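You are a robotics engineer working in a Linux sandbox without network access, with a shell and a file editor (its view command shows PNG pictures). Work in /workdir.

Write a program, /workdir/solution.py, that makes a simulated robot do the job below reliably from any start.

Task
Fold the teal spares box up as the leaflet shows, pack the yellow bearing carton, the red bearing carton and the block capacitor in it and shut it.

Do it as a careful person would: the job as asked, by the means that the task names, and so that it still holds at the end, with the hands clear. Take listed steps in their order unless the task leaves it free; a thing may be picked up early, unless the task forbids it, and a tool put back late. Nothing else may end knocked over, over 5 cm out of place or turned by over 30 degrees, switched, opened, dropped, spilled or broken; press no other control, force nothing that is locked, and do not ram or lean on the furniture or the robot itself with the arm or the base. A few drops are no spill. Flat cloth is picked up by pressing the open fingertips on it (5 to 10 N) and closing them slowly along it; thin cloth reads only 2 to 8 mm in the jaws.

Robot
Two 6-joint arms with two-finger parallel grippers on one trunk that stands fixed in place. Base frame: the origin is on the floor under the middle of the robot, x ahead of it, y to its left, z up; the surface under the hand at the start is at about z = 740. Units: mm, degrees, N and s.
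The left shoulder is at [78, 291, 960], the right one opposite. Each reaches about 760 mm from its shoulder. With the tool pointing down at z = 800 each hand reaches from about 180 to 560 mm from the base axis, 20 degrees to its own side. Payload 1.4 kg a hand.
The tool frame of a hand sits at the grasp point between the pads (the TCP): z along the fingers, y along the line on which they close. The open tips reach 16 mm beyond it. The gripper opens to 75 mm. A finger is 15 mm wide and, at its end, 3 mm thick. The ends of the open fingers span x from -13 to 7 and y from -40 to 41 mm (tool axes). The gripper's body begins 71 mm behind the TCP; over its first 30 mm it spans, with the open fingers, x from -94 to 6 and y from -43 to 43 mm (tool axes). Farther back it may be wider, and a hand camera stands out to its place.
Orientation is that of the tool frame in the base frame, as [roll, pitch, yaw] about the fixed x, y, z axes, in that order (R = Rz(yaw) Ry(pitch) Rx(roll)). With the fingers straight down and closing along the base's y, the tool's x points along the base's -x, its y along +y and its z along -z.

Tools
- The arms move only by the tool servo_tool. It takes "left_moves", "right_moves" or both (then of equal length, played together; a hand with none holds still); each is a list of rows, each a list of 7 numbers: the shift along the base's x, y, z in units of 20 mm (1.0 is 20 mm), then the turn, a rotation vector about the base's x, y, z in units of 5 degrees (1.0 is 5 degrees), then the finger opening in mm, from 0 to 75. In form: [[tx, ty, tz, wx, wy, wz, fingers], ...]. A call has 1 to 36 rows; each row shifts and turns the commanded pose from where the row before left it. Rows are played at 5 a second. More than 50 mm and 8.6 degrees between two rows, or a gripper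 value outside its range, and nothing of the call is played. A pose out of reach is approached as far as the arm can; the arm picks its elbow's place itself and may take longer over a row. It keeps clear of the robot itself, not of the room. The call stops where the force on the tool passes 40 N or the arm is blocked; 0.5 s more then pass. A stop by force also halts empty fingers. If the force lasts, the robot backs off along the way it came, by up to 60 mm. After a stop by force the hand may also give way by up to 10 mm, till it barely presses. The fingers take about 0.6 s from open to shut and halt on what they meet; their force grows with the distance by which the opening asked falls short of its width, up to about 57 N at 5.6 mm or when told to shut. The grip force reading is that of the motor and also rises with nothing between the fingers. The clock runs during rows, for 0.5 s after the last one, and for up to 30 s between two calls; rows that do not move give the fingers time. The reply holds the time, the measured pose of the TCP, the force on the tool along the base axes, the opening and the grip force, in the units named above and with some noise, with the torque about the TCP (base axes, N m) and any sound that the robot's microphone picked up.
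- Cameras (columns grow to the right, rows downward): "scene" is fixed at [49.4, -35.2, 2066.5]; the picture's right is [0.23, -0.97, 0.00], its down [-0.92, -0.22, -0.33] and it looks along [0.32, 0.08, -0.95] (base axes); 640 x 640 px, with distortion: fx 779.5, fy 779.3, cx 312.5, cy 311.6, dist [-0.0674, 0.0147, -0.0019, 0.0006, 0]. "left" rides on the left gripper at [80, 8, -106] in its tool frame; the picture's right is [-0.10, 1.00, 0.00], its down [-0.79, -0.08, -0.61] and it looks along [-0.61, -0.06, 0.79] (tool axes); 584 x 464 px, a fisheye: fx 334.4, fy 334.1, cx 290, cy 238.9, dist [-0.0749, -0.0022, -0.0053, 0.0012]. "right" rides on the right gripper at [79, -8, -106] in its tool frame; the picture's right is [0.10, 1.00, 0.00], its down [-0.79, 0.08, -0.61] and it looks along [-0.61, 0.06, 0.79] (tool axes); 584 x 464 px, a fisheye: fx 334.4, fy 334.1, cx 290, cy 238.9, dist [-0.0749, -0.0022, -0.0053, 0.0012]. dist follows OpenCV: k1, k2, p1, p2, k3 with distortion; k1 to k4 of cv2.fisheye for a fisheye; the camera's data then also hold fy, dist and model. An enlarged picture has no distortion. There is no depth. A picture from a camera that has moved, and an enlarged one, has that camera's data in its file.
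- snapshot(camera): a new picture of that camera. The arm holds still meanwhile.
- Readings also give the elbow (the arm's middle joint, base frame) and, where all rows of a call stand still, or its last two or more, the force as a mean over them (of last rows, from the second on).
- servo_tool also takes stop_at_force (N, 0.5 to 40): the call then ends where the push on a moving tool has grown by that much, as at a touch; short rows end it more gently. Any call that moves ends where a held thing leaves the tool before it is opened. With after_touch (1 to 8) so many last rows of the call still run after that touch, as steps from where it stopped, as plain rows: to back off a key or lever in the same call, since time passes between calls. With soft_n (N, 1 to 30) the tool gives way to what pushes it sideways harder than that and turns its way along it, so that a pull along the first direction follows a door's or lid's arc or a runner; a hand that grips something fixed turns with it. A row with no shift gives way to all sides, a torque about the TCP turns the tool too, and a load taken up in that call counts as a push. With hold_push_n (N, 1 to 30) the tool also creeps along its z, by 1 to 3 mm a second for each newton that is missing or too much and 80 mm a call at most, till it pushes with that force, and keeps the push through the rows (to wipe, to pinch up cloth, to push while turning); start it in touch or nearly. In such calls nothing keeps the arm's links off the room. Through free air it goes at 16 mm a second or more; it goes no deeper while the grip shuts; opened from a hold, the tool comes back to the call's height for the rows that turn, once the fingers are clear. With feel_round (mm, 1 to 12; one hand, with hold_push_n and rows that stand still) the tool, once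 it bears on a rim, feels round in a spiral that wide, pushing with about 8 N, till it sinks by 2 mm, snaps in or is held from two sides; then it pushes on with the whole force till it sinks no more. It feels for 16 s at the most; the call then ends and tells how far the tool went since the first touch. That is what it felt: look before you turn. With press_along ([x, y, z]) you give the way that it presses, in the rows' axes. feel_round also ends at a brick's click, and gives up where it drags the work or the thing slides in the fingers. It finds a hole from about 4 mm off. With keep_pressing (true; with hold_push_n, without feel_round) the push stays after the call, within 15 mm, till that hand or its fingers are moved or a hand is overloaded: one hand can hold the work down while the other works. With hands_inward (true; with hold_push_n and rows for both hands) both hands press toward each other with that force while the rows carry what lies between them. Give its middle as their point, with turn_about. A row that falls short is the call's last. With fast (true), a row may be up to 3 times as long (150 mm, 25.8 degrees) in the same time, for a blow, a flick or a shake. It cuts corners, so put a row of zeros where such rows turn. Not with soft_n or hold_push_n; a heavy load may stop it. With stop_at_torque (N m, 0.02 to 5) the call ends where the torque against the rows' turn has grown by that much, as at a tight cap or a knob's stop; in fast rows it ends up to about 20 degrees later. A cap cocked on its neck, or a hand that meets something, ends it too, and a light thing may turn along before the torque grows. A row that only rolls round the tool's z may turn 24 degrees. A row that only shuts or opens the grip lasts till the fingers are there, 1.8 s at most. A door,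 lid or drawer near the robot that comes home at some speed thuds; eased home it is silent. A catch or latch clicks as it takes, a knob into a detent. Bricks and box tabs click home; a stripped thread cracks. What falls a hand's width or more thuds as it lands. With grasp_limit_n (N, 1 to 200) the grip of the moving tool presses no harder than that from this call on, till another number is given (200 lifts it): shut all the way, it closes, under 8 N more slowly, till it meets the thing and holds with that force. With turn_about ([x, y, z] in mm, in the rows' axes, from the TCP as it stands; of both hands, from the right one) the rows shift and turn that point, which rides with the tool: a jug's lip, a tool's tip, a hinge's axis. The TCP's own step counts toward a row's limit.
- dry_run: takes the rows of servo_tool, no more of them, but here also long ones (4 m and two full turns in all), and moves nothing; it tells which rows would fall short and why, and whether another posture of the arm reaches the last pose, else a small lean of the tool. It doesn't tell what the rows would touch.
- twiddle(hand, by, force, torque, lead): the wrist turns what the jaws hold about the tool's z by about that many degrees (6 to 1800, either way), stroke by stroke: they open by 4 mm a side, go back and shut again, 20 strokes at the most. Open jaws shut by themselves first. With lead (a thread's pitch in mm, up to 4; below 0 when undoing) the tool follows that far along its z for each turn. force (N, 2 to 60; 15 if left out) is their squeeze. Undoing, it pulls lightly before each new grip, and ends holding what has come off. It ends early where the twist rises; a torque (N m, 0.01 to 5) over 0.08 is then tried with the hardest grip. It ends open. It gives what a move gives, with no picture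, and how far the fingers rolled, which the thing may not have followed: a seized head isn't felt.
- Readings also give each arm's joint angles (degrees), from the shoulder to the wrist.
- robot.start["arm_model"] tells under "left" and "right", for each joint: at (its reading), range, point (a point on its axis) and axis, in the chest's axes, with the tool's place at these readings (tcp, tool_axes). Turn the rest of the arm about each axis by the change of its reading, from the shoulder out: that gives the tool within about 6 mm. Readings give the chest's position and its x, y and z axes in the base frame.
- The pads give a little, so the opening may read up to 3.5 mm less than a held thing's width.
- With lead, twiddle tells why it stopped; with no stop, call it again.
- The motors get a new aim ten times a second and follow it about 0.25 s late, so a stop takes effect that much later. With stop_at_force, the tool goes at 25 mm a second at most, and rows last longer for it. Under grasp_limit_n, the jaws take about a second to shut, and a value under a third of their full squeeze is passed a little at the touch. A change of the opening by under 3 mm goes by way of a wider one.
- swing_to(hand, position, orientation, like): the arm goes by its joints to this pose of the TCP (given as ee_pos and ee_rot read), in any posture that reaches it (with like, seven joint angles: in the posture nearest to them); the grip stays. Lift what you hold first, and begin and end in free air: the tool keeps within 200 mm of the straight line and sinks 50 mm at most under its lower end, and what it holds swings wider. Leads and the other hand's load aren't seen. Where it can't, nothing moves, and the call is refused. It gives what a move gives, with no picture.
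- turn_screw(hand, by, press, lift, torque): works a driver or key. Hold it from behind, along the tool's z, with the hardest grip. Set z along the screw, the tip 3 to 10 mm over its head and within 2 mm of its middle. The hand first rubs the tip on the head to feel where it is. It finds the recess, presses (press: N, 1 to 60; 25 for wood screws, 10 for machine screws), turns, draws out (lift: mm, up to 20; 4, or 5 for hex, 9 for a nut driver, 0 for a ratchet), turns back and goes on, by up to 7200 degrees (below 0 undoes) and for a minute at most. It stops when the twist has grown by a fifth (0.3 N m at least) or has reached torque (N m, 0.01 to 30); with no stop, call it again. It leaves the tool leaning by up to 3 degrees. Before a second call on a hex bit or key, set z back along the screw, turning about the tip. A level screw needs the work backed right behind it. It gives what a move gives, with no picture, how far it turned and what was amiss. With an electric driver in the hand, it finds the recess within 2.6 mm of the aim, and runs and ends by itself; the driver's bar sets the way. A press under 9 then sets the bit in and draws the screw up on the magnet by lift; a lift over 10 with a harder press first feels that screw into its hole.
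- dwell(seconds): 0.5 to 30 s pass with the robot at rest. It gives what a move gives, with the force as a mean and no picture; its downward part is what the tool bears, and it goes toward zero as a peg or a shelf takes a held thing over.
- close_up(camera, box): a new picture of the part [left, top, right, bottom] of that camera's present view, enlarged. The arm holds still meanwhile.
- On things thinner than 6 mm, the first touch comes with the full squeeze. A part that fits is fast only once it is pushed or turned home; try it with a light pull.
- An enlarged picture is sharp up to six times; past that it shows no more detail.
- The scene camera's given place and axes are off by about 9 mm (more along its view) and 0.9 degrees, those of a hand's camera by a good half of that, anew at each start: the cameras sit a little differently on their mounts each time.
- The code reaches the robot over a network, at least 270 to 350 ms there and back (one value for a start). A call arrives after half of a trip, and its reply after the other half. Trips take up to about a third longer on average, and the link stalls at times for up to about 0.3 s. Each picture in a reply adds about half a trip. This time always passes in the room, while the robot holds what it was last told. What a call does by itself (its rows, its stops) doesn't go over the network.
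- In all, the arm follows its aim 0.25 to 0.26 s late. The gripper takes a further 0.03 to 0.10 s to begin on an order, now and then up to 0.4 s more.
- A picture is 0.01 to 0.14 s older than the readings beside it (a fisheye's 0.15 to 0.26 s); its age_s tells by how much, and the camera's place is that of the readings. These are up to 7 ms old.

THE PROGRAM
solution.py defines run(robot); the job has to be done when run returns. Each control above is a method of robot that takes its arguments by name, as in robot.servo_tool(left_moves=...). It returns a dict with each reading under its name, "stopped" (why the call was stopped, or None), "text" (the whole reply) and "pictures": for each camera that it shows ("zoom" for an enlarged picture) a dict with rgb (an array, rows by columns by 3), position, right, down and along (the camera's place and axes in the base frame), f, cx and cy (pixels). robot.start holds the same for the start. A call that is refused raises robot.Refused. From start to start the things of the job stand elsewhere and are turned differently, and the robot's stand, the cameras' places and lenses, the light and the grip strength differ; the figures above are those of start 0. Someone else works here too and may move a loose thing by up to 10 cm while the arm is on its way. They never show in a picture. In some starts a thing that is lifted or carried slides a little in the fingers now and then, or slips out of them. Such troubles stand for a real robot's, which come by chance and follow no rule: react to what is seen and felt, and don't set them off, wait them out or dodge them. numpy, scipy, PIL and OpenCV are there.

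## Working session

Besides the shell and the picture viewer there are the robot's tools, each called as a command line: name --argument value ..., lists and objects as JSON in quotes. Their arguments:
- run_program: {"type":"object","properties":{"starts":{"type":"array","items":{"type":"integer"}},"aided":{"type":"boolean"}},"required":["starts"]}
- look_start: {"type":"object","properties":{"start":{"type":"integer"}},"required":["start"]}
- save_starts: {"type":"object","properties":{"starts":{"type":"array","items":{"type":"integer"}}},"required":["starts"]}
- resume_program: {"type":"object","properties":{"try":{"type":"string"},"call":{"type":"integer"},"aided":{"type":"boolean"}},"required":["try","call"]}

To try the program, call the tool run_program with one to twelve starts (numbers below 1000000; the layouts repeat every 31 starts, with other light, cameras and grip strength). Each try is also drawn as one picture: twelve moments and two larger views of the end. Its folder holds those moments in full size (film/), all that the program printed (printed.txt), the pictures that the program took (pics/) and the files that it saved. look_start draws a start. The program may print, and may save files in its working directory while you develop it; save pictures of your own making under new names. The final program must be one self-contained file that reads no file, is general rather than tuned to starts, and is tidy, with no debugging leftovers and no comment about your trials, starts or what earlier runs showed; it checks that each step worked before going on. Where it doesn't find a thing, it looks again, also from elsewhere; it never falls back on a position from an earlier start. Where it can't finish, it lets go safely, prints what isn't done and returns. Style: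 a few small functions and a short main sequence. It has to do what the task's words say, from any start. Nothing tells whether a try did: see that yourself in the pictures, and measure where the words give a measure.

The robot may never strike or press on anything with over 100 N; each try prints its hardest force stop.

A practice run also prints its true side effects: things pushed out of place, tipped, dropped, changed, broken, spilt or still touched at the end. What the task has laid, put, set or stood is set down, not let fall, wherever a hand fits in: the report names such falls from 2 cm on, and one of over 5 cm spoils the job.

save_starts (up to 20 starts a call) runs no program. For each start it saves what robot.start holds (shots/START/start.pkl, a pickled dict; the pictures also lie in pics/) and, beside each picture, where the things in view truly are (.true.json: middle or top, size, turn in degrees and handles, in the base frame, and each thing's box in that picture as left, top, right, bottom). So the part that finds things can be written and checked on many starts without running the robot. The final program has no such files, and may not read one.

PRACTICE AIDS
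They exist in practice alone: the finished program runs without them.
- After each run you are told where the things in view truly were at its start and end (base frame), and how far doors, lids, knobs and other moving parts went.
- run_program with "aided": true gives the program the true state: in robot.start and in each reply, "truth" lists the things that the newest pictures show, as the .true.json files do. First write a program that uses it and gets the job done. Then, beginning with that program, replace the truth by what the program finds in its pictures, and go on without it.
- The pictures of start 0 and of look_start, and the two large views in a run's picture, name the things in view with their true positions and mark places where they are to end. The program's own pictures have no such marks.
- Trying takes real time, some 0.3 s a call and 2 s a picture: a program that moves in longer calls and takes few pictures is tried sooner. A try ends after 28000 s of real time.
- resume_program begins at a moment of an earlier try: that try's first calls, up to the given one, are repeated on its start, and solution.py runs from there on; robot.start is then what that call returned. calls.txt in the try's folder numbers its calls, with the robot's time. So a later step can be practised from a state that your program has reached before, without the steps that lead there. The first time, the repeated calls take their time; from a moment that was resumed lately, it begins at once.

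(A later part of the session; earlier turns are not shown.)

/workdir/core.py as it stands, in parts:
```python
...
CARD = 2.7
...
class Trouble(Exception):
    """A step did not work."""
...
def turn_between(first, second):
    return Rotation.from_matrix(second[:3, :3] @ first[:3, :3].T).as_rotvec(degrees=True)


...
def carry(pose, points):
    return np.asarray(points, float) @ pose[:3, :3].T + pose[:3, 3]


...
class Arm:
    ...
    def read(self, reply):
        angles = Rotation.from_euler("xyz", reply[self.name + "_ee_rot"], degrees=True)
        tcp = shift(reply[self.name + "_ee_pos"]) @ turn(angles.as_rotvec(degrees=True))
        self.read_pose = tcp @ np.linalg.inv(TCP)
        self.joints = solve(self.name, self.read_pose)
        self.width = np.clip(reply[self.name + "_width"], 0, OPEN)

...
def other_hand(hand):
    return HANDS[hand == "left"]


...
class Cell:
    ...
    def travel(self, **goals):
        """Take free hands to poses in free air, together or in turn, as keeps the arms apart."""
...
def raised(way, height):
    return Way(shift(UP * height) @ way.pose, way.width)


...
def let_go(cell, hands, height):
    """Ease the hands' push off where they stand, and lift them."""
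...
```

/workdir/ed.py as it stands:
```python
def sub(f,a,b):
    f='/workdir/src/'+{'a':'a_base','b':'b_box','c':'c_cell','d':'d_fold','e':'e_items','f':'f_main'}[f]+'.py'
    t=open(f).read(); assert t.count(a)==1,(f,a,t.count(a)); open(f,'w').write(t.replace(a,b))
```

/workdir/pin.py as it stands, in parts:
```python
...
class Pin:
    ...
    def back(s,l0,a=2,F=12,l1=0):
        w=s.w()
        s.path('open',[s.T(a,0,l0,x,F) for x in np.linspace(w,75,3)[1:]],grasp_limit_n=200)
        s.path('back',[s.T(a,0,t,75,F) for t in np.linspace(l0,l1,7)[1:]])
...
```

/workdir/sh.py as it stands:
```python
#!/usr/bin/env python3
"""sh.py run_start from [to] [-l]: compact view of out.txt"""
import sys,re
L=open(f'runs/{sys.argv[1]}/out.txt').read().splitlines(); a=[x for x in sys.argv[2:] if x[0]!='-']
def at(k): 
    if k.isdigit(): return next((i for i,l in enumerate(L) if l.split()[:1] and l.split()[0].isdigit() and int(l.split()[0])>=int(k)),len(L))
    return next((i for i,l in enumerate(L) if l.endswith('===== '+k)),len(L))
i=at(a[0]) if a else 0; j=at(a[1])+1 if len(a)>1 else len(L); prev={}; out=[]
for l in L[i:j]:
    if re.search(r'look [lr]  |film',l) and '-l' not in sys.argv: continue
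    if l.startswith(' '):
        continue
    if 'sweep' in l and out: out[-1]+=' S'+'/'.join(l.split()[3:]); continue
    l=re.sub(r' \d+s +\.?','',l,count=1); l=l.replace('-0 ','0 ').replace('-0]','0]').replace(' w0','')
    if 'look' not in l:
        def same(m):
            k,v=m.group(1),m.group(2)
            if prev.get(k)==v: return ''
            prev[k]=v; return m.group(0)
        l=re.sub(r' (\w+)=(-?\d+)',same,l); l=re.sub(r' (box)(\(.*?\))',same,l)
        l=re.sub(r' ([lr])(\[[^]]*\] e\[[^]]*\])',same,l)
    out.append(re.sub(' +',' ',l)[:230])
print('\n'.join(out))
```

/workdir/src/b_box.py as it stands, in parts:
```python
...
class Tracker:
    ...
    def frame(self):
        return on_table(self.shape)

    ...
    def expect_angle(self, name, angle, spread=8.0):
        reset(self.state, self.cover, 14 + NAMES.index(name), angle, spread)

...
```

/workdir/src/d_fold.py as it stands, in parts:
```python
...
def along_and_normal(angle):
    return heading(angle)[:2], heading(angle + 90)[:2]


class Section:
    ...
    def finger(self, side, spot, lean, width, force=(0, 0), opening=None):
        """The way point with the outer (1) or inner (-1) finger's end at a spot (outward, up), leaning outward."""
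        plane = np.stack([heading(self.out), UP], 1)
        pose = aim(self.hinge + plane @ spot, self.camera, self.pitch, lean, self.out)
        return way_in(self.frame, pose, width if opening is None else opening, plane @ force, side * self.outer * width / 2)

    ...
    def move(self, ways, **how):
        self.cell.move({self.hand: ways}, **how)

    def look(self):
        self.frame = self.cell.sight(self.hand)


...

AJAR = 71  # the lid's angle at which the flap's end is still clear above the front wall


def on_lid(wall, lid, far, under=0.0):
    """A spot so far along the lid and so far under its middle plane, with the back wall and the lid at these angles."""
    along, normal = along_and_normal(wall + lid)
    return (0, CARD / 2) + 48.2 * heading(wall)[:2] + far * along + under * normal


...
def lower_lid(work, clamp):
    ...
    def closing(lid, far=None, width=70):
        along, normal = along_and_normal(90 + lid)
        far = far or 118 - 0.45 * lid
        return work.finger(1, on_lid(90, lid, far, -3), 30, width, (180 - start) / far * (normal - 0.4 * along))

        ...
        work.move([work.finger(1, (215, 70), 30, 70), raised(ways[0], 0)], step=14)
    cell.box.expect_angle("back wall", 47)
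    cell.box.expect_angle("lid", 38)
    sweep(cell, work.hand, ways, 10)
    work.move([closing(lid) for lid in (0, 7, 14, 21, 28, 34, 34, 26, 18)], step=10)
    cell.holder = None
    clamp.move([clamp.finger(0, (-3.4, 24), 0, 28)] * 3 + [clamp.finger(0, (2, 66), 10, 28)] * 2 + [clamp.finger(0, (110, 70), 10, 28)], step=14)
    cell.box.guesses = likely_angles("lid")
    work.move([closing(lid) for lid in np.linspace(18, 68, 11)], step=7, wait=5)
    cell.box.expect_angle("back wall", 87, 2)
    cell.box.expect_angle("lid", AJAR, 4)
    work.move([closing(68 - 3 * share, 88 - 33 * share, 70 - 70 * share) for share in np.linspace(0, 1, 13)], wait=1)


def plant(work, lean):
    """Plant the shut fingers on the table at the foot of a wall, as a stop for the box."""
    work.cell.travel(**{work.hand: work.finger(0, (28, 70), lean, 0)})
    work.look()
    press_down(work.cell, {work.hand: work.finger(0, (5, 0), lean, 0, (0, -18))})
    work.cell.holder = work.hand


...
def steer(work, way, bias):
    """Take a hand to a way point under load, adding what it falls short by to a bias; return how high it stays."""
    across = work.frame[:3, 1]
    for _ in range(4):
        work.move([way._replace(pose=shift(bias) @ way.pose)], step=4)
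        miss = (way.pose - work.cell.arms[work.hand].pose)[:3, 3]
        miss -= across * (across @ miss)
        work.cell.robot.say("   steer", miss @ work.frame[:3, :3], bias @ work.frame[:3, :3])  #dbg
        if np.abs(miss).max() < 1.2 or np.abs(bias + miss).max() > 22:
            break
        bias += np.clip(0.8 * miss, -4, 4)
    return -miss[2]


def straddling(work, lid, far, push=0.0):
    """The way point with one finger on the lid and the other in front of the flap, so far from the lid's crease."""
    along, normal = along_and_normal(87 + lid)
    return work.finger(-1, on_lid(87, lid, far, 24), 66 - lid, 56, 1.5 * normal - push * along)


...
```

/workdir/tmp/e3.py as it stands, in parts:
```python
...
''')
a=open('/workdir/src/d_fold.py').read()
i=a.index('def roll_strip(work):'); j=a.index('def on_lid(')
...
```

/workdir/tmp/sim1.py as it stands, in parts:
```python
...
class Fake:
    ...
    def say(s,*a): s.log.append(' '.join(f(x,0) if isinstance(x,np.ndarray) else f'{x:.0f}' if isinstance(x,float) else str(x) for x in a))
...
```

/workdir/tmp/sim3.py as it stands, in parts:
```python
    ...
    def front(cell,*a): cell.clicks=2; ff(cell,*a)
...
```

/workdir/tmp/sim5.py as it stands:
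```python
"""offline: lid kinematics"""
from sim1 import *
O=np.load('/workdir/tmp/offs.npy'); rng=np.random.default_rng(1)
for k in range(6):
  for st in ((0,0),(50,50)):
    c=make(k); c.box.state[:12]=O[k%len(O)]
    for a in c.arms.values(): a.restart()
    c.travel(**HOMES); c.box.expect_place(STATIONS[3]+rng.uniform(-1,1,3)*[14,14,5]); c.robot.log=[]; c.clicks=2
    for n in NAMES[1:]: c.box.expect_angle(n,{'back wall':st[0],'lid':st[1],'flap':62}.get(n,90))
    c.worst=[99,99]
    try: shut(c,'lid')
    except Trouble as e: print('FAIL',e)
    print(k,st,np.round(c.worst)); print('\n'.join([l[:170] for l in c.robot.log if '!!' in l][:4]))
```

```bash
cd /workdir && ./sh.py 043_start147 0 | cut -c1-220 | head -120
```

```text
359 r[281 -1 71] e[0 -1 -1] w40 l[-69 -1 77] e[-1 -1 0] w40 box(361,85,0,-84,t0) wt=88 iw=92 fw=89 lf=54 lfe=90 rfe=90 ls=90 rs=89 rlw=95 llw=97 
360look l 137 1.4 [43 43 27] [349.2 92.4 -84.1] off [1.0 0.5 -0.8 4.5 -2.6 0.5] fw=87 wt=85 iw=94 flap=62 ls=88 lfe=90 lbe=89 lw=96 rs=89 rfe=90 rbe=88 rw=94
361 l[-69 -2 26] e[-1 -2 0] w40 
362 l[-69 -2 24] e[-1 -2 -2] w9 F[0 0 -4] box(362,83,1,-84,t0) fw=90 
363look r 272 0.9 [34 33 24] [360.7 84.2 -83.0] off [0.1 -0.6 0.3 0.2 -0.0 0.5] fw=87 wt=85 iw=94 flap=56 ls=90 lfe=90 lbe=89 lw=96 rs=88 rfe=85 rbe=88 rw=94
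364 r[261 -1 16] e[-1 -1 -1] w40 l[-79 -11 24] e[-1 -2 -2] w9 F[0 0 -4] 
365 r[259 -1 16] e[-4 -1 -2] w2 w9 F[0 0 -4] box(363,83,1,-84,t0) lf=62 
366 r[209 -2 133] w2 F[0 0 2] l[-78 -11 24] w9 F[0 0 -4] box(362,83,2,-84,t1) lf=61 lid=12 
367 r[208 -2 133] e[-3 -2 -1] w2 F[0 0 2] l[-78 -11 24] e[0 -2 -2] w9 F[0 0 -4] 
368 r[250 -1 65] e[-2 -1 -1] w2 l[-77 -11 24] e[0 -2 -2] w9 F[0 0 -4] box(363,82,1,-84,t0) lf=63 lid=2 
369 r[261 -1 109] e[0 -1 -1] w44 l[-78 -11 24] e[0 -2 -2] w9 F[0 0 -4] lf=54 
370 r[232 -1 33] e[-1 -1 -1] w70 w9 F[0 0 -4] 
371 r[194 -1 64] e[-9 -1 3] w70 F[-4 0 0] l[-77 -11 25] e[0 -2 -2] w9 F[2 0 -4] box(363,83,0,-84,t0) lid=4  S10/12/1.0
372 r[178 -2 97] e[-9 -2 1] w70 F[-3 0 0] l[-77 -11 24] e[0 -2 -2] w9 F[1 0 -4] box(363,83,1,-84,t0) lid=8  S22/24/0.9
373 r[160 -3 126] e[-4 -3 0] w70 F[-2 0 0] l[-78 -11 24] e[0 -2 -2] w9 F[1 0 -4] lid=11  S34/35/0.8
374 r[136 -2 148] e[-3 -2 -1] w70 F[-1 0 1] w9 F[1 0 -4] box(363,83,1,-84,t1)  S45/45/0.8
375 r[110 -1 166] e[-2 -1 0] w70 F[-1 0 1] w9 F[1 0 -4] box(362,83,1,-84,t1)  S55/55/0.8
376 r[79 -1 177] e[-3 -1 0] w70 F[-1 0 0] w9 F[1 0 -4] lid=10  S65/66/0.8
377 r[46 0 183] e[-2 0 -1] w70 F[-1 0 0] w9 F[1 0 -4] box(362,83,1,-84,t0)  S76/77/0.8
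378 r[32 -1 183] e[-1 -1 -2] w70 F[-1 0 0] w9 F[1 0 -4]  S81/81/0.8
379 r[10 -3 169] e[0 -3 -6] w70 F[-1 0 -1] w9 F[1 0 -4] lf=55 lid=22 
380 l[-192 -10 72] e[-1 -3 0] w28 box(362,83,0,-84,t0) wt=87 fw=89 bw=88 rbe=90 
381 r[-38 -2 101] e[0 -2 -4] w70 F[0 0 -2] lid=73 lf=54 
382 r[23 -4 72] e[0 -4 -6] F[0 0 -4] box(362,84,0,-85,t0) lid=77 lbe=90 
383 l[-83 -2 127] e[0 -2 0] w56 
384look l 149 0.3 [16] [353.8 88.9 -82.9] off [0.8 0.6 -0.7 4.0 -2.3 -0.2] fw=87 wt=84 iw=94 bw=90 lid=75 flap=55 ls=90 lfe=90 lbe=89 lw=96 rs=89 rfe=85 rbe=88 rw=94
385 l[-60 -4 88] e[-3 -4 -3] w56 F[-1 0 -1] 
386 r[26 -3 97] e[-1 0 0] lid=72 bw=89 
387 r[105 6 71] e[0 -1 -1] 
388look r 181 4.2 [47 47 54] [354.2 89.4 -83.2] off [0.6 -0.8 1.0 0.2 -0.1 0.4] fw=87 wt=84 iw=94 bw=89 lid=72 flap=55 ls=89 lfe=90 lbe=89 lw=96 rs=89 rfe=84 rbe=88 rw=95
389 r[77 -2 9] e[0 -2 -2] 
390 r[75 0 6] e[-1 0 4] F[0 0 -18] 
391 l[-57 -4 87] e[-4 -3 -3] w56 F[-1 0 -1] r[73 -1 6] e[-3 -1 4] F[0 0 -18] bw=88 lid=73 
391steer [3.6 -0.0 2.8] [0.0 0.0 0.0]
392 l[-54 -4 89] e[-4 -3 -3] w56 F[-1 0 -1] r[74 -1 6] e[-3 -1 4] F[0 0 -18] lid=72 
392steer [1.0 -0.0 0.7] [2.9 -0.0 2.3]
393look l 128 0.5 [7] [353.4 89.8 -83.3] off [0.8 0.7 -0.7 4.0 -2.3 -0.2] fw=87 wt=84 iw=94 bw=88 lid=72 flap=55 ls=90 lfe=90 lbe=89 lw=96 rs=89 rfe=84 rbe=88 rw=95
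394 l[-33 0 79] e[2 0 -3] w56 F[3 0 -3] r[73 0 6] e[-4 -1 4] F[-2 0 -18] bw=86 lf=73 rbe=89 lid=79 lbe=89 
395 l[-31 1 79] e[-5 1 -3] w56 F[5 0 -4] r[74 0 6] e[-3 -1 4] F[-3 0 -18] box(363,83,0,-85,t0) lf=75 lid=78 
395steer [2.0 -0.0 0.5] [2.9 0.0 2.3]
396 l[-31 1 79] e[-7 1 -3] w56 F[5 0 -4] r[74 0 6] e[-3 0 4] F[-3 0 -18] 
396steer [2.1 -0.0 0.5] [4.5 0.0 2.6]
397 l[-31 1 79] e[-8 1 -4] w56 F[5 0 -4] F[-3 0 -18] 
397steer [2.1 -0.0 0.8] [6.2 0.0 3.1]
398 l[-30 1 79] e[-10 1 -4] w56 F[5 0 -4] F[-3 0 -18] 
398steer [1.8 -0.0 0.4] [7.8 0.0 3.7]
399 l[-31 1 80] e[-10 1 3] w56 F[6 0 -3] r[74 0 6] e[-3 -1 4] F[-3 0 -18] lf=74 lid=79 
399steer [0.5 -0.0 -7.1] [9.3 0.0 4.0]
400 l[-31 1 79] e[-10 1 7] w56 F[6 0 -3] r[74 0 6] e[-3 0 4] F[-3 0 -18] 
400steer [0.5 -0.0 -6.6] [9.7 0.0 -0.0]
401 l[-31 1 79] e[-11 1 10] w56 F[6 0 -3] F[-3 0 -18] 
401steer [0.5 -0.0 -6.1] [10.1 0.0 -4.0]
402 l[-31 1 78] e[-11 1 14] w56 F[6 0 -3] F[-3 0 -18] 
402steer [0.5 -0.0 -5.5] [10.5 0.0 -8.0]
403 l[-37 -1 70] e[-15 -1 22] w56 F[6 0 -3] r[73 1 6] e[-4 0 4] F[-3 0 -18] lf=76 fw=91 
403steer [4.4 0.0 -9.8] [10.9 0.0 -12.0]
404 l[-36 -1 69] e[-18 -1 25] w56 F[6 0 -3] F[-3 0 -18] 
404steer [3.5 0.0 -9.2] [14.4 0.0 -16.0]
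405 l[-32 -2 74] e[-17 -2 7] w56 F[5 0 -4] r[73 0 6] e[-4 0 4] F[-3 0 -18] lf=74 fw=89 
405steer [6.0 0.0 5.1] [10.9 0.0 -12.0]
406 l[-31 -2 75] e[-20 -2 4] w57 F[5 0 -4] F[-3 0 -18] 
406steer [5.0 0.0 4.2] [15.0 0.1 -8.0]
407 l[-31 -2 75] e[-23 -2 1] w57 F[5 0 -4] F[-3 0 -18] fw=90 
407steer [4.5 0.0 3.9] [18.9 0.1 -4.7]
408 l[-31 -1 76] e[-22 -1 9] w57 F[6 0 -3] F[-3 0 -18] fw=89 
408steer [3.0 0.0 -4.5] [18.9 0.1 -4.7]
409 l[-30 -2 75] e[-24 -2 12] w56 F[6 0 -3] r[73 1 6] e[-4 0 4] F[-3 0 -18] 
409steer [2.4 0.0 -3.6] [21.3 0.1 -8.3]
410 l[-31 0 78] e[-22 0 27] w56 F[6 0 -3] r[73 0 6] e[-4 0 4] F[-3 0 -18] llw=96 
410steer [1.1 0.0 -18.4] [21.3 0.1 -8.3]
411 l[-30 -2 75] e[-27 -2 5] w56 F[5 0 -4] r[73 1 6] e[-4 0 4] F[-3 0 -18] 
411steer [6.1 0.0 3.0] [21.3 0.1 -8.3]
412 l[-30 -1 76] e[-26 -2 13] w56 F[6 0 -3] r[73 0 6] e[-4 0 4] F[-3 0 -18] 
412steer [4.3 0.0 -4.8] [21.3 0.1 -8.3]
413 l[-31 -1 77] e[-25 -1 27] w56 F[6 0 -3] F[-3 0 -18] 
413steer [3.3 0.0 -18.7] [21.3 0.1 -8.3]
414 l[-30 -2 74] e[-30 -2 6] w57 F[5 0 -4] F[-3 0 -18] 
414steer [8.5 0.0 2.7] [21.3 0.1 -8.3]
415 l[-30 -2 75] e[-28 -2 13] w57 F[6 0 -3] F[-3 0 -18] rlw=94 
415steer [7.1 0.0 -4.9] [21.3 0.1 -8.3]
416 l[-31 -1 77] e[-28 -1 27] w56 F[6 0 -3] F[-3 0 -18] 
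416steer [6.2 0.0 -18.5] [21.3 0.1 -8.3]
416TROUBLE the flap would not go inside (128, 0.5, [7])
418 l[-41 -3 82] e[-9 -3 -3] w69 r[72 0 214] e[-1 -1 -1] w12 box(363,88,0,-85,t0) lf=70 lid=75 
419 l[-163 -3 32] e[-2 -3 -1] w75 r[375 -70 144] e[0 -2 -1] w75 lbe=90 bw=48 
421look l 63 1.3 [26 50 50 58] [353.7 91.9 -83.4] off [0.7 0.3 -0.2 4.1 -2.0 -0.1] fw=87 wt=84 iw=94 bw=47 lid=47 flap=58 ls=90 lfe=90 lbe=89 lw=97 rs=90 rfe=84 rbe=88 rw=94
421AGAIN
422 r[155 -1 71] e[-1 -1 -1] lid=44 
423 l[-101 -2 72] e[-2 -2 -1] 
424look l 178 1.2 [16] [353.4 93.6 -84.0] off [0.7 0.2 -0.3 3.8 -2.1 -0.1] fw=87 wt=84 iw=94 bw=47 lid=44 flap=55 ls=89 lfe=90 lbe=89 lw=96 rs=89 rfe=83 rbe=88 rw=94
425 l[-78 0 11] e[-2 0 -1] 
426 l[-78 -1 3] e[-2 -1 1] F[0 0 -18] 
427look r 150 0.7 [10] [353.1 93.9 -84.0] off [0.8 -0.8 1.0 0.3 0.0 0.5] fw=87 wt=84 iw=94 bw=46 lid=45 flap=54 ls=89 lfe=90 lbe=89 lw=96 rs=89 rfe=83 rbe=88 rw=93
428 r[109 0 17] e[-1 0 0] l[-78 0 3] e[-2 -1 1] F[0 0 -18] 
429 r[79 11 51] e[-24 11 24] F[-5 0 4] l[-78 -1 3] e[-2 -1 1] F[3 0 -18] box(366,91,8,-83,t6) bw=74  S14/49/1.0
430 r[70 3 44] e[0 3 3] F[-4 0 0] F[2 0 -18] box(362,91,4,-86,t3) bw=90 rbe=90  S58/58/0.8
431 r[65 -20 41] e[46 -20 -36] F[-1 0 -3] l[-79 0 3] e[-2 -1 1] F[0 0 -18] box(350,92,1,-95,t0) 
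432 l[-90 -5 6] e[-11 -5 -7] box(347,103,3,-94,t2) 
433 l[-183 0 73] e[-2 0 0] box(348,141,0,-91,t0) bw=64 
434 l[-86 -3 126] e[-2 -3 -1] w56 box(349,142,0,-91,t0) lf=55 
435TROUBLE the box does not show as expected (50, 27.0, [201, 192, 149, 80, 58, 58])
437 l[-87 -5 125] e[-2 -2 -1] w68 r[39 -16 214] e[0 -1 -1] w12 box(349,151,0,-92,t0) 
438 l[-164 -3 32] e[-3 -3 -2] w75 r[380 -64 144] e[1 -1 -1] w75 bw=51 
440SURVEY (15, 34.4, [194, 194, 203, 64, 52, 58])
441 l[-23 -1 214] e[-3 -1 -1] w75 w75 
442look l 116 18.1 [200 187 122 80 58 58] [336.4 73.6 -92.4] off [0.7 0.3 -0.0 3.7 -2.1 -0.0] fw=86 wt=84 iw=94 bw=67 lid=65 flap=52 ls=89 lfe=90 lbe=89 lw=96 rs=89 rfe=83 rbe=88 rw=92
442AGAIN
443 r[156 -1 71] e[-1 -1 -1] 
444 l[-101 -3 73] e[-2 -3 0] 
445look l 46 17.0 [245 193 261 64 52 58] [337.8 67.6 -92.2] off [0.7 0.9 -0.5 3.3 -2.0 -0.2] fw=85 wt=84 iw=94 bw=60 lid=40 flap=49 ls=89 lfe=90 lbe=89 lw=96 rs=89 rfe=85 rbe=88 rw=92
446 l[-79 3 38] e[-3 3 26] box(354,141,0,-92,t0) ls=89 
447 l[-80 15 30] e[-3 15 28] F[0 0 -18] box(357,141,18,-92,t13) bw=50 lid=43 
448TROUBLE the box does not show as expected (0, 231.3, [417, 417, 179, 86, 78, 90])
450 l[-80 13 85] e[-1 -2 0] w12 r[151 -3 216] e[0 -1 1] w12 box(362,144,0,-95,t0) lid=44 
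451 l[-163 -2 43] e[-2 -2 10] w75 r[359 5 144] e[1 -1 -1] w75 bw=49 
453SURVEY (0, 121.8, [305, 305, 189])
454 l[-22 -3 214] e[-2 -3 -1] w75 r[359 5 143] e[1 -2 -2] w75 box(362,143,0,-95,t0) lf=54 lid=43 bw=48 
455look l 227 0.0 [185 142 27 50 50 58] [357.2 148.1 -93.9] off [0.8 0.8 -0.4 3.3 -2.2 -0.2] fw=88 wt=84 iw=94 bw=46 lid=45 flap=55 ls=91 lfe=81 lbe=87 lw=96 rs=89 rfe=84 rbe=88 rw=93
455AGAIN
456 r[156 -1 72] e[0 -1 0] 
```

```bash
cd /workdir && cat ed.py
python3 - <<'EOF'
from ed import sub
sub('d','AJAR = 71 ','AJAR = 64 ')
sub('d','''    work.move([closing(lid) for lid in np.linspace(18, 68, 11)], step=7, wait=5)
''','''    work.move([closing(lid) for lid in np.linspace(18, 60, 10)], step=7, wait=5)
''')
sub('d','''closing(68 - 3 * share, 88 - 33 * share, 70 - 70 * share)''','''closing(60 - 5 * share, 91 - 28 * share, 70 - 70 * share)''')
s=open('src/d_fold.py').read()
i=s.index('def straddling(')
s=s[:i]+'''def straddling(work, lid, far, under=30.0, push=0.0, press=2.0):
    """The way point with one finger pressing on the lid, and the other pushing at a spot so far along and under it."""
    along, normal = along_and_normal(87 + lid)
    lean = 93 - lid - np.degrees(np.arcsin((under + CARD / 2) / SPAN))
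    way = work.finger(-1, on_lid(87, lid, far, under), lean, SPAN, -push * along)
    return way._replace(push=way.push + work.finger(1, (0, 0), lean, SPAN, press * normal).push)


def felt_lid(work):
    """The lid's angle, from where the finger that rests on it has got to."""
    tip = carry(np.linalg.inv(work.frame) @ work.cell.arms[work.hand].pose, (0, work.outer * SPAN / 2, 0)) - work.hinge
    out, up = tip[::2] - on_lid(87, 80, 0, -CARD / 2)
    return 93 - np.degrees(np.arctan2(up, -out))


def tuck_flap(back, front):
    """With the box stopped from behind, hold the lid ajar, bend the flap just enough and lower it into the box."""
    cell, bias = back.cell, np.zeros(3)
    cell.travel(**{front.hand: raised(straddling(front, AJAR, 190), 25)})
    front.look()
    front.move([raised(straddling(front, AJAR, 166), 20), straddling(front, AJAR, 166, press=1)], wait=1)
    let_go(cell, [back.hand], 20)
    plant(back, 20)
    steer(front, straddling(front, AJAR, 160), bias)
    front.move([straddling(front, AJAR, far, 30, push, 1) for far, push in ((150, 0.5), (140, 2.5), (133, 4))], step=4, wait=1)
    cell.box.expect_angle("lid", AJAR, 4)
    cell.box.expect_angle("flap", 90, 8)
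    front.look()
    for far in (126.5, 124.5, 122.5):
        steer(front, straddling(front, AJAR, far, 30, 5, 1), bias)
        cell.box.expect_angle("flap", 102, 8)  #dbg
        front.look()  #dbg
        steer(front, straddling(front, 73, far, 29, 5, 3), bias)
        steer(front, straddling(front, 78, far + 1.5, 23, 5.5, 5), bias)
        front.move([straddling(front, 84, far + 6, 13, 3, 6)], step=3, wait=2)
        cell.robot.say("   felt lid", felt_lid(front))  #dbg
        if felt_lid(front) > 80:
            return
    raise Trouble("the flap would not go inside")


def press_lid(work):
    """Press the lid home with the finger that rests on it."""
    def pressing_at(lid, lean, force):
        return work.finger(1, on_lid(87, lid, 75, -CARD / 2), lean, SPAN, (0, -force))

    work.move([pressing_at(86, 4, 5)], step=4)
    steer(work, pressing_at(93, 5, 5), np.zeros(3))
    work.move([work.cell.arms[work.hand].way], wait=10)
    for name, angle, spread in (("back wall", 87.5, 1), ("lid", 91, 8), ("flap", 86, 1)):
        work.cell.box.expect_angle(name, angle, spread)
    let_go(work.cell, [work.hand], 60)
    let_go(work.cell, [other_hand(work.hand)], 90)
'''
s=s.replace('''is still clear above the front wall
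''','''is still clear above the front wall
SPAN = 62  # how far the jaws are open while they straddle the lid's end
''')
open('src/d_fold.py','w').write(s)
EOF
./build.py && cd tmp && python3 sim5.py
```

```text
def sub(f,a,b):
    f='/workdir/src/'+{'a':'a_base','b':'b_box','c':'c_cell','d':'d_fold','e':'e_items','f':'f_main'}[f]+'.py'
    t=open(f).read(); assert t.count(a)==1,(f,a,t.count(a)); open(f,'w').write(t.replace(a,b))
0 (0, 0) [24.  8.]

0 (50, 50) [31. 12.]

1 (0, 0) [31.  8.]

1 (50, 50) [34. 16.]

2 (0, 0) [22. 10.]

2 (50, 50) [22. 13.]

3 (0, 0) [20. 12.]

3 (50, 50) [20. 16.]

4 (0, 0) [30.  8.]

4 (50, 50) [31. 15.]

5 (0, 0) [21. 10.]

5 (50, 50) [28. 14.]
```

resume_program --try "042_start147" --call 358 --aided true

```text
start 147: the program ran to its end; ended at 997 s after 57 calls; force stops 0; side effects: none; picture: runs/044_start147/film.png
truly, at the start (base frame, mm): teal spares box middle [467.0, -171.0, 741.0], turned -85.0 degrees; bearing carton middle [292.0, 84.0, 748.0], turned -123.0 degrees; teal spares box inside top [469.0, -171.0, 743.0], turned -85.0 degrees; bearing carton middle [400.0, 79.0, 748.0], turned -147.0 degrees; block capacitor middle [462.0, -390.0, 750.0], turned 5.0 degrees; teal spares box inner wall middle [317.0, -184.0, 741.0], turned to 0.0 degrees (shut 90.0, open 0.0); teal spares box wall top middle [344.0, -182.0, 741.0], turned to -0.0 degrees (shut 90.0, open 0.0); teal spares box front wall middle [372.0, -179.0, 741.0], turned to -0.0 degrees (shut 90.0, open 0.0); teal spares box right front ear middle [379.0, -280.0, 741.0], turned to -0.0 degrees (shut 90.0, open 0.0); teal spares box left front ear middle [361.0, -79.0, 741.0], turned to -0.0 degrees (shut 90.0, open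 0.0); teal spares box right side middle [476.0, -271.0, 741.0], turned to -0.0 degrees (shut 90.0, open 0.0); teal spares box left side middle [458.0, -70.0, 741.0], turned to -0.0 degrees (shut 90.0, open 0.0); teal spares box back wall middle [562.0, -162.0, 741.0], turned to -0.0 degrees (shut 90.0, open 0.0); teal spares box right back ear middle [571.0, -262.0, 741.0], turned to 0.0 degrees (shut 90.0, open 0.0); teal spares box left back ear middle [553.0, -62.0, 741.0], turned to 0.0 degrees (shut 90.0, open 0.0); teal spares box lid middle [653.0, -154.0, 741.0], turned to 0.0 degrees (shut 90.0, open 0.0)
truly, at the end (base frame, mm): teal spares box middle [362.0, 94.0, 741.0], turned -176.0 degrees; teal spares box wall top middle [357.0, 163.0, 790.0], turned to 87.3 degrees (shut 90.0, open 0.0); teal spares box front wall middle [357.0, 166.0, 766.0], turned to 89.4 degrees (shut 90.0, open 0.0); teal spares box inner wall middle [358.0, 159.0, 766.0], turned to 91.9 degrees (shut 90.0, open 0.0); teal spares box lid middle [363.0, 87.0, 788.0], turned to 93.5 degrees (shut 90.0, open 0.0); teal spares box right lid wing middle [292.0, 85.0, 770.0], turned to 94.6 degrees (shut 90.0, open 0.0); teal spares box right side middle [286.0, 89.0, 766.0], turned to 89.3 degrees (shut 90.0, open 0.0); teal spares box left side middle [439.0, 100.0, 766.0], turned to 89.5 degrees (shut 90.0, open 0.0); teal spares box right back ear middle [318.0, 22.0, 766.0], turned to 89.4 degrees (shut 90.0, open 0.0); teal spares box back wall middle [368.0, 22.0, 766.0], turned to 87.5 degrees (shut 90.0, open 0.0); box leaflet middle [667.0, 217.0, 873.0], turned -90.0 degrees
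truly, parts that move: teal spares box inner wall turns from 90 (shut) to 0 (open) degrees: 0 at the start, 0 to 92.6 on the way, 91.9 at the end; teal spares box wall top turns from 90 (shut) to 0 (open) degrees: -0 at the start, -0 to 88.2 on the way, 87.3 at the end; teal spares box front wall turns from 90 (shut) to 0 (open) degrees: -0 at the start, -0 to 89.8 on the way, 89.4 at the end; teal spares box right front ear turns from 90 (shut) to 0 (open) degrees: -0 at the start, -0 to 89.6 on the way, 89.6 at the end; teal spares box left front ear turns from 90 (shut) to 0 (open) degrees: -0 at the start, -0 to 89.6 on the way, 89.6 at the end; teal spares box right side turns from 90 (shut) to 0 (open) degrees: -0 at the start, -0 to 89.4 on the way, 89.3 at the end; teal spares box left side turns from 90 (shut) to 0 (open) degrees: -0 at the start, -0 to 89.8 on the way, 89.5 at the end; teal spares box back wall turns from 90 (shut) to 0 (open) degrees: -0 at the start, -0 to 90.5 on the way, 87.5 at the end
```

```bash
cd /workdir; ./sh.py 044_start147 378 | cut -c1-200 | head -90
```

```text
378 r[8 -2 169] e[-2 -2 -6] w70 F[-1 0 -1] l[-78 -10 24] e[0 0 -2] w9 F[1 0 -4] box(363,83,1,-84,t0) iw=93 fw=90 lf=54 wt=88 lfe=90 lid=22 rlw=95 ls=90 llw=97 rs=89 bw=88 
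379 l[-193 -10 71] e[-2 -3 -2] w28 box(363,83,0,-84,t0) wt=87 fw=89 iw=92 rbe=90 
380 r[-37 -1 116] e[-1 -1 -2] w70 F[0 0 -2] box(363,84,0,-84,t0) lid=62 bw=90 
381 r[20 -3 87] e[-2 -3 -4] F[-1 0 -3] box(362,90,0,-85,t0) lid=60 bw=88 lbe=90 
382 l[-76 -3 143] e[0 -3 0] w62 bw=89 
383look l 118 0.4 [47 45 16] [350.0 101.3 -84.7] off [1.1 0.7 -0.6 4.4 -2.7 0.5] fw=88 wt=84 iw=94 bw=90 lid=58 flap=55 ls=90 lfe=90 lbe=89 lw=96 rs=89 rfe=85 rbe=88 rw=94
384 l[-58 -4 105] e[-3 -4 -1] w62 F[0 0 -1] lid=62 bw=90 
385 r[37 7 111] e[-1 0 0] 
386 r[118 13 71] e[0 0 -1] 
387look r 148 2.9 [42] [353.5 98.5 -84.1] off [0.9 -0.5 0.6 0.3 -0.2 0.5] fw=88 wt=84 iw=94 bw=90 lid=58 flap=55 ls=90 lfe=90 lbe=89 lw=96 rs=90 rfe=84 rbe=88 rw=93
388 r[75 0 11] e[-1 0 0] 
389 r[74 2 6] e[-3 2 4] F[0 0 -18] 
390 l[-59 -6 100] e[-7 -3 -3] w62 F[-1 0 -2] r[75 3 6] e[-2 3 4] F[0 0 -18] lid=65 
390steer [6.6 0.0 3.1] [0.0 0.0 0.0]
391 l[-54 -6 102] e[-6 -4 -3] w62 F[-1 0 -2] r[74 3 6] e[-2 3 4] F[0 0 -18] lid=63 
391steer [1.5 0.0 0.2] [4.0 0.1 2.5]
392 l[-54 -6 103] e[-6 -3 -3] w62 F[-1 0 -2] F[0 0 -18] lid=62 
392steer [1.1 0.0 0.0] [5.2 0.1 2.7]
393 l[-28 -3 87] e[1 0 -3] w62 F[3 0 -3] r[73 1 6] e[-4 1 4] F[-2 0 -18] bw=87 lf=88 lid=68 
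394look l 131 1.2 [18] [354.0 97.1 -83.8] off [1.3 0.7 -0.4 4.2 -2.4 0.2] fw=87 wt=85 iw=94 bw=89 lid=66 flap=90 ls=90 lfe=90 lbe=89 lw=96 rs=89 rfe=84 rbe=88 rw=93
395 l[-17 -3 86] e[-2 -3 -3] w62 F[4 0 -3] r[72 1 7] e[-3 2 4] F[-2 0 -18] box(362,90,0,-86,t0) lf=117 lid=67 
395steer [-3.4 0.0 0.6] [5.2 0.0 2.7]
396 l[-17 -3 85] e[0 -3 -5] w62 F[4 0 -3] F[-2 0 -18] 
396steer [-2.8 0.0 1.3] [2.5 0.0 3.2]
397 l[-19 -3 86] e[1 -3 -4] w62 F[4 0 -3] F[-2 0 -18] lf=114 
397steer [-1.4 0.0 -0.1] [0.3 0.0 4.2]
398 l[-19 -3 86] e[2 -3 -4] w62 F[4 0 -3] F[-2 0 -18] 
398steer [-1.0 0.0 0.2] [-0.9 0.0 4.2]
399look l 131 0.6 [10] [353.5 97.9 -83.9] off [1.3 0.8 -0.4 4.3 -2.3 0.1] fw=88 wt=85 iw=94 bw=87 lid=66 flap=108 ls=90 lfe=90 lbe=89 lw=97 rs=90 rfe=79 rbe=88 rw=93
400 l[-23 -4 68] e[2 -4 -7] w62 F[4 0 -5] r[72 2 7] e[-4 2 4] F[-2 0 -18] lf=112 lid=76 rfe=90 
400steer [-1.0 -0.0 3.1] [-0.9 0.0 4.2]
401 l[-24 -4 70] e[2 -4 -8] w62 F[4 0 -5] F[-2 0 -18] lf=110 
401steer [0.1 0.0 1.7] [-1.7 0.0 6.7]
402 l[-25 -4 70] e[1 -4 -9] w62 F[4 0 -5] F[-2 0 -18] lf=109 lid=75 
402steer [0.4 0.0 1.2] [-1.6 0.0 8.0]
403 l[-25 -3 69] e[2 -4 -5] w62 F[4 0 -6] r[72 2 7] e[-4 2 5] F[-2 0 -18] box(363,90,0,-86,t0) lf=107 lid=76 
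403steer [-0.1 0.0 -2.8] [-1.6 0.0 8.0]
404 l[-25 -4 66] e[2 -4 -5] w62 F[4 0 -6] F[-2 0 -18] lid=78 
404steer [0.2 0.0 -0.6] [-1.7 0.0 5.8]
405 l[-28 -3 59] e[0 -3 -2] w62 F[2 0 -6] r[72 1 7] e[-4 1 5] F[-1 0 -18] lf=103 lid=85 rbe=89 lbe=89 llw=96 
405felt lid 85.0
406 l[-28 -4 66] e[3 -4 3] w63 F[0 0 -5] r[72 1 7] e[-4 2 5] F[0 0 -18] lid=82 lf=99 
407 l[-32 -2 55] e[0 -2 0] w62 F[0 0 -5] r[72 1 7] e[-4 1 5] F[0 0 -18] lid=93 lf=87 
407steer [-0.3 0.0 -0.0] [0.0 0.0 0.0]
408 l[-32 -2 54] e[0 -2 0] w62 F[0 0 -5] F[0 0 -18] lf=86 
409 l[-32 -5 114] e[0 -3 -1] w62 box(362,90,0,-86,t0) bw=88 lid=94 
410 r[72 1 92] e[-1 -1 0] box(362,94,0,-86,t0) 
411 l[-163 -3 32] e[-2 -3 -1] w75 r[384 -66 143] e[1 -1 -2] w74 
413look l 118 2.2 [16] [352.6 100.8 -84.4] off [1.2 0.3 -0.2 4.4 -1.9 0.2] fw=88 wt=85 iw=94 bw=88 lid=92 flap=86 ls=90 lfe=90 lbe=89 lw=97 rs=90 rfe=79 rbe=88 rw=93
413===== lid
413ALL DONE
414 l[-159 -7 85] e[-1 -3 0] w75 r[387 -63 215] e[1 -1 0] w74 
415 l[-191 -6 144] e[-1 -2 -1] w75 r[387 -61 145] e[0 0 0] w74 
```

View /workdir/runs/044_start147/film.png

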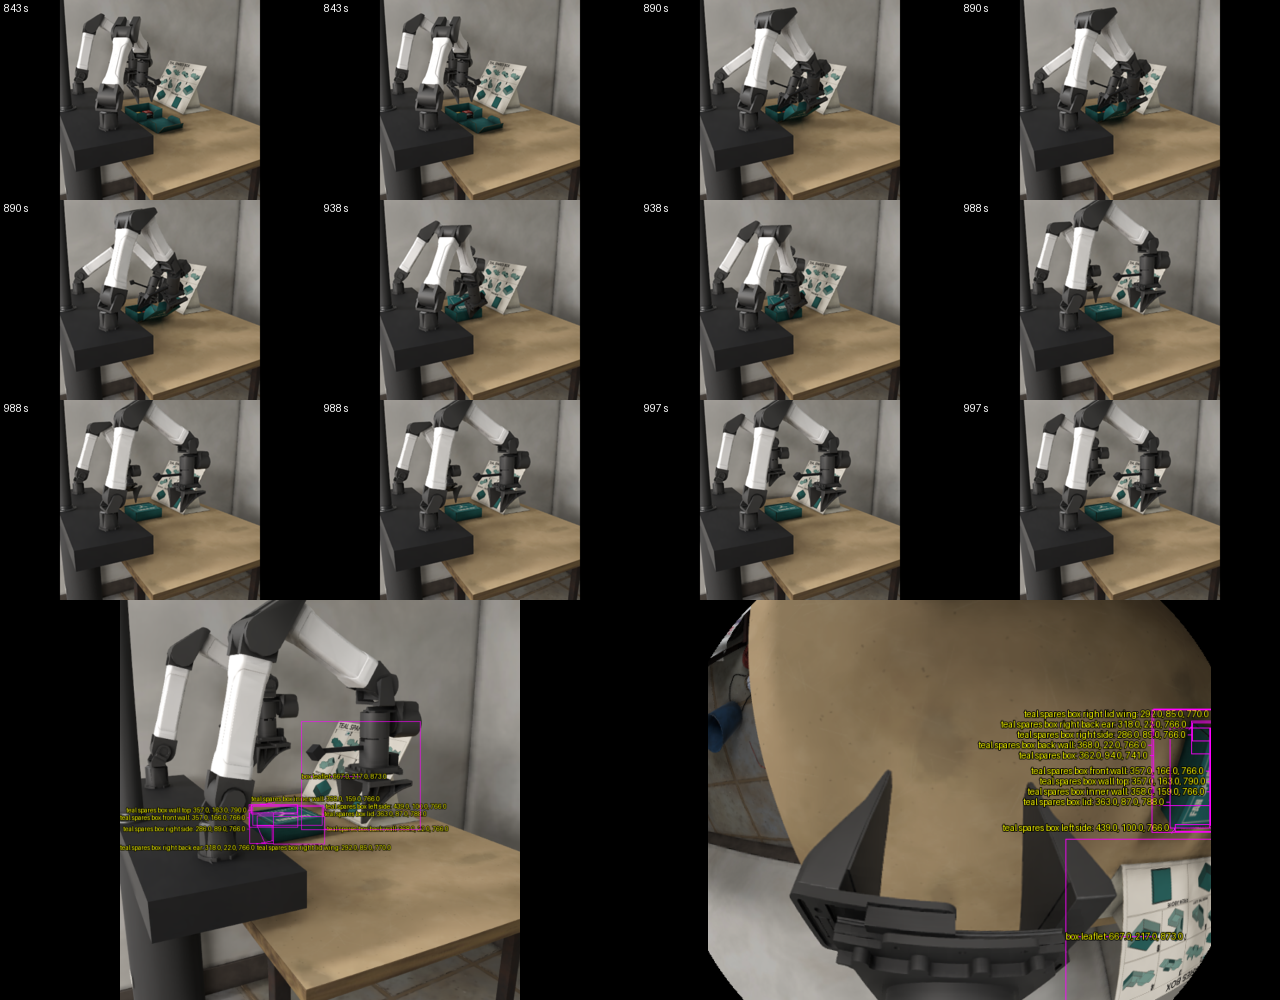

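```bash
cd /workdir && python3 - <<'EOF'
from ed import sub
s=open('src/d_fold.py').read()
i=s.index('def felt_lid('); j=s.index('def press_lid(')
s=s[:i]+'''def felt_angles(work):
    """The angles of the lid and the flap, from where the straddling fingers have got to."""
    tips = carry(np.linalg.inv(work.frame) @ work.cell.arms[work.hand].pose, np.outer((1, -1), (0, work.outer * SPAN / 2, 0)))
    on_top, before = (tips - work.hinge)[:, ::2]
    out, up = on_top - on_lid(87, 80, 0, -CARD / 2)
    lid = 93 - np.degrees(np.arctan2(up, -out))
    beyond, under = np.array(along_and_normal(87 + lid)) @ (before - on_lid(87, lid, 133 + CARD / 2))
    return lid, np.degrees(np.arctan2(under, beyond))


def tuck_flap(back, front):
    """With the box stopped from behind, hold the lid ajar, bend the flap just enough and lower it into the box."""
    cell, bias = back.cell, np.zeros(3)
    cell.travel(**{front.hand: raised(straddling(front, AJAR, 190), 25)})
    front.look()
    front.move([raised(straddling(front, AJAR, 166), 20), straddling(front, AJAR, 166, press=1)], wait=1)
    let_go(cell, [back.hand], 20)
    plant(back, 20)
    front.move([straddling(front, AJAR, far, 30, push, 0.5) for far, push in ((160, 0), (150, 0.5), (140, 2.5))], step=4)
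    steer(front, straddling(front, AJAR, 135, 30, 4, 1), bias)
    cell.box.expect_angle("lid", AJAR, 4)
    cell.box.expect_angle("flap", 88, 8)
    front.look()
    steer(front, straddling(front, AJAR, 131, 30, 4.5, 1), bias)
    for far in (128, 126, 124):
        steer(front, straddling(front, AJAR, far, 30, 4.8, 1), bias)
        cell.box.expect_angle("flap", 102, 8)  #dbg
        front.look()  #dbg
        steer(front, straddling(front, 73, far, 29, 4.8, 2), bias)
        steer(front, straddling(front, 78, far + 1.5, 23, 5.3, 4), bias)
        front.move([straddling(front, 84, far + 6, 13, 3, 6)], step=3, wait=2)
        cell.robot.say("   felt lid", *felt_angles(front))  #dbg
        if felt_angles(front)[0] > 80:
            return
    raise Trouble("the flap would not go inside")


'''+s[j:]
s=s.replace('''miss @ work.frame[:3, :3], bias @ work.frame[:3, :3])  #dbg''','''miss @ work.frame[:3, :3], bias @ work.frame[:3, :3], *felt_angles(work), turn_between(way.pose, work.cell.arms[work.hand].pose) @ work.frame[:3, :3])  #dbg''')
open('src/d_fold.py','w').write(s)
EOF
./build.py
```

```text
(no output)
```

resume_program --try "042_start147" --call 358 --aided true

```text
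start 147: the program ran to its end; ended at 996 s after 59 calls; force stops 0; side effects: none; picture: runs/045_start147/film.png
truly, at the start (base frame, mm): teal spares box middle [467.0, -171.0, 741.0], turned -85.0 degrees; bearing carton middle [292.0, 84.0, 748.0], turned -123.0 degrees; teal spares box inside top [469.0, -171.0, 743.0], turned -85.0 degrees; bearing carton middle [400.0, 79.0, 748.0], turned -147.0 degrees; block capacitor middle [462.0, -390.0, 750.0], turned 5.0 degrees; teal spares box inner wall middle [317.0, -184.0, 741.0], turned to 0.0 degrees (shut 90.0, open 0.0); teal spares box wall top middle [344.0, -182.0, 741.0], turned to -0.0 degrees (shut 90.0, open 0.0); teal spares box front wall middle [372.0, -179.0, 741.0], turned to -0.0 degrees (shut 90.0, open 0.0); teal spares box right front ear middle [379.0, -280.0, 741.0], turned to -0.0 degrees (shut 90.0, open 0.0); teal spares box left front ear middle [361.0, -79.0, 741.0], turned to -0.0 degrees (shut 90.0, open 0.0); teal spares box right side middle [476.0, -271.0, 741.0], turned to -0.0 degrees (shut 90.0, open 0.0); teal spares box left side middle [458.0, -70.0, 741.0], turned to -0.0 degrees (shut 90.0, open 0.0); teal spares box back wall middle [562.0, -162.0, 741.0], turned to -0.0 degrees (shut 90.0, open 0.0); teal spares box right back ear middle [571.0, -262.0, 741.0], turned to 0.0 degrees (shut 90.0, open 0.0); teal spares box left back ear middle [553.0, -62.0, 741.0], turned to 0.0 degrees (shut 90.0, open 0.0); teal spares box lid middle [653.0, -154.0, 741.0], turned to 0.0 degrees (shut 90.0, open 0.0)
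truly, at the end (base frame, mm): teal spares box middle [363.0, 90.0, 741.0], turned -176.0 degrees; teal spares box wall top middle [358.0, 158.0, 790.0], turned to 87.5 degrees (shut 90.0, open 0.0); teal spares box front wall middle [358.0, 162.0, 766.0], turned to 89.4 degrees (shut 90.0, open 0.0); teal spares box inner wall middle [359.0, 155.0, 766.0], turned to 91.7 degrees (shut 90.0, open 0.0); teal spares box lid middle [363.0, 83.0, 786.0], turned to 95.2 degrees (shut 90.0, open 0.0); teal spares box right side middle [286.0, 85.0, 766.0], turned to 89.7 degrees (shut 90.0, open 0.0); teal spares box right lid wing middle [293.0, 81.0, 768.0], turned to 94.4 degrees (shut 90.0, open 0.0); teal spares box left side middle [439.0, 95.0, 766.0], turned to 89.7 degrees (shut 90.0, open 0.0); teal spares box right back ear middle [317.0, 18.0, 766.0], turned to 89.4 degrees (shut 90.0, open 0.0); teal spares box back wall middle [367.0, 17.0, 766.0], turned to 87.6 degrees (shut 90.0, open 0.0); box leaflet middle [667.0, 217.0, 873.0], turned -90.0 degrees
truly, parts that move: teal spares box inner wall turns from 90 (shut) to 0 (open) degrees: 0 at the start, 0 to 92.4 on the way, 91.7 at the end; teal spares box wall top turns from 90 (shut) to 0 (open) degrees: -0 at the start, -0 to 88.4 on the way, 87.5 at the end; teal spares box front wall turns from 90 (shut) to 0 (open) degrees: -0 at the start, -0 to 89.9 on the way, 89.4 at the end; teal spares box right front ear turns from 90 (shut) to 0 (open) degrees: -0 at the start, -0 to 89.6 on the way, 89.6 at the end; teal spares box left front ear turns from 90 (shut) to 0 (open) degrees: -0 at the start, -0 to -0 on the way, -0 at the end; teal spares box right side turns from 90 (shut) to 0 (open) degrees: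 -0 at the start, -0 to 89.7 on the way, 89.7 at the end; teal spares box left side turns from 90 (shut) to 0 (open) degrees: -0 at the start, -0 to 89.8 on the way, 89.7 at the end; teal spares box back wall turns from 90 (shut) to 0 (open) degrees: -0 at the start, -0 to 90.5 on the way, 87.6 at the end
```

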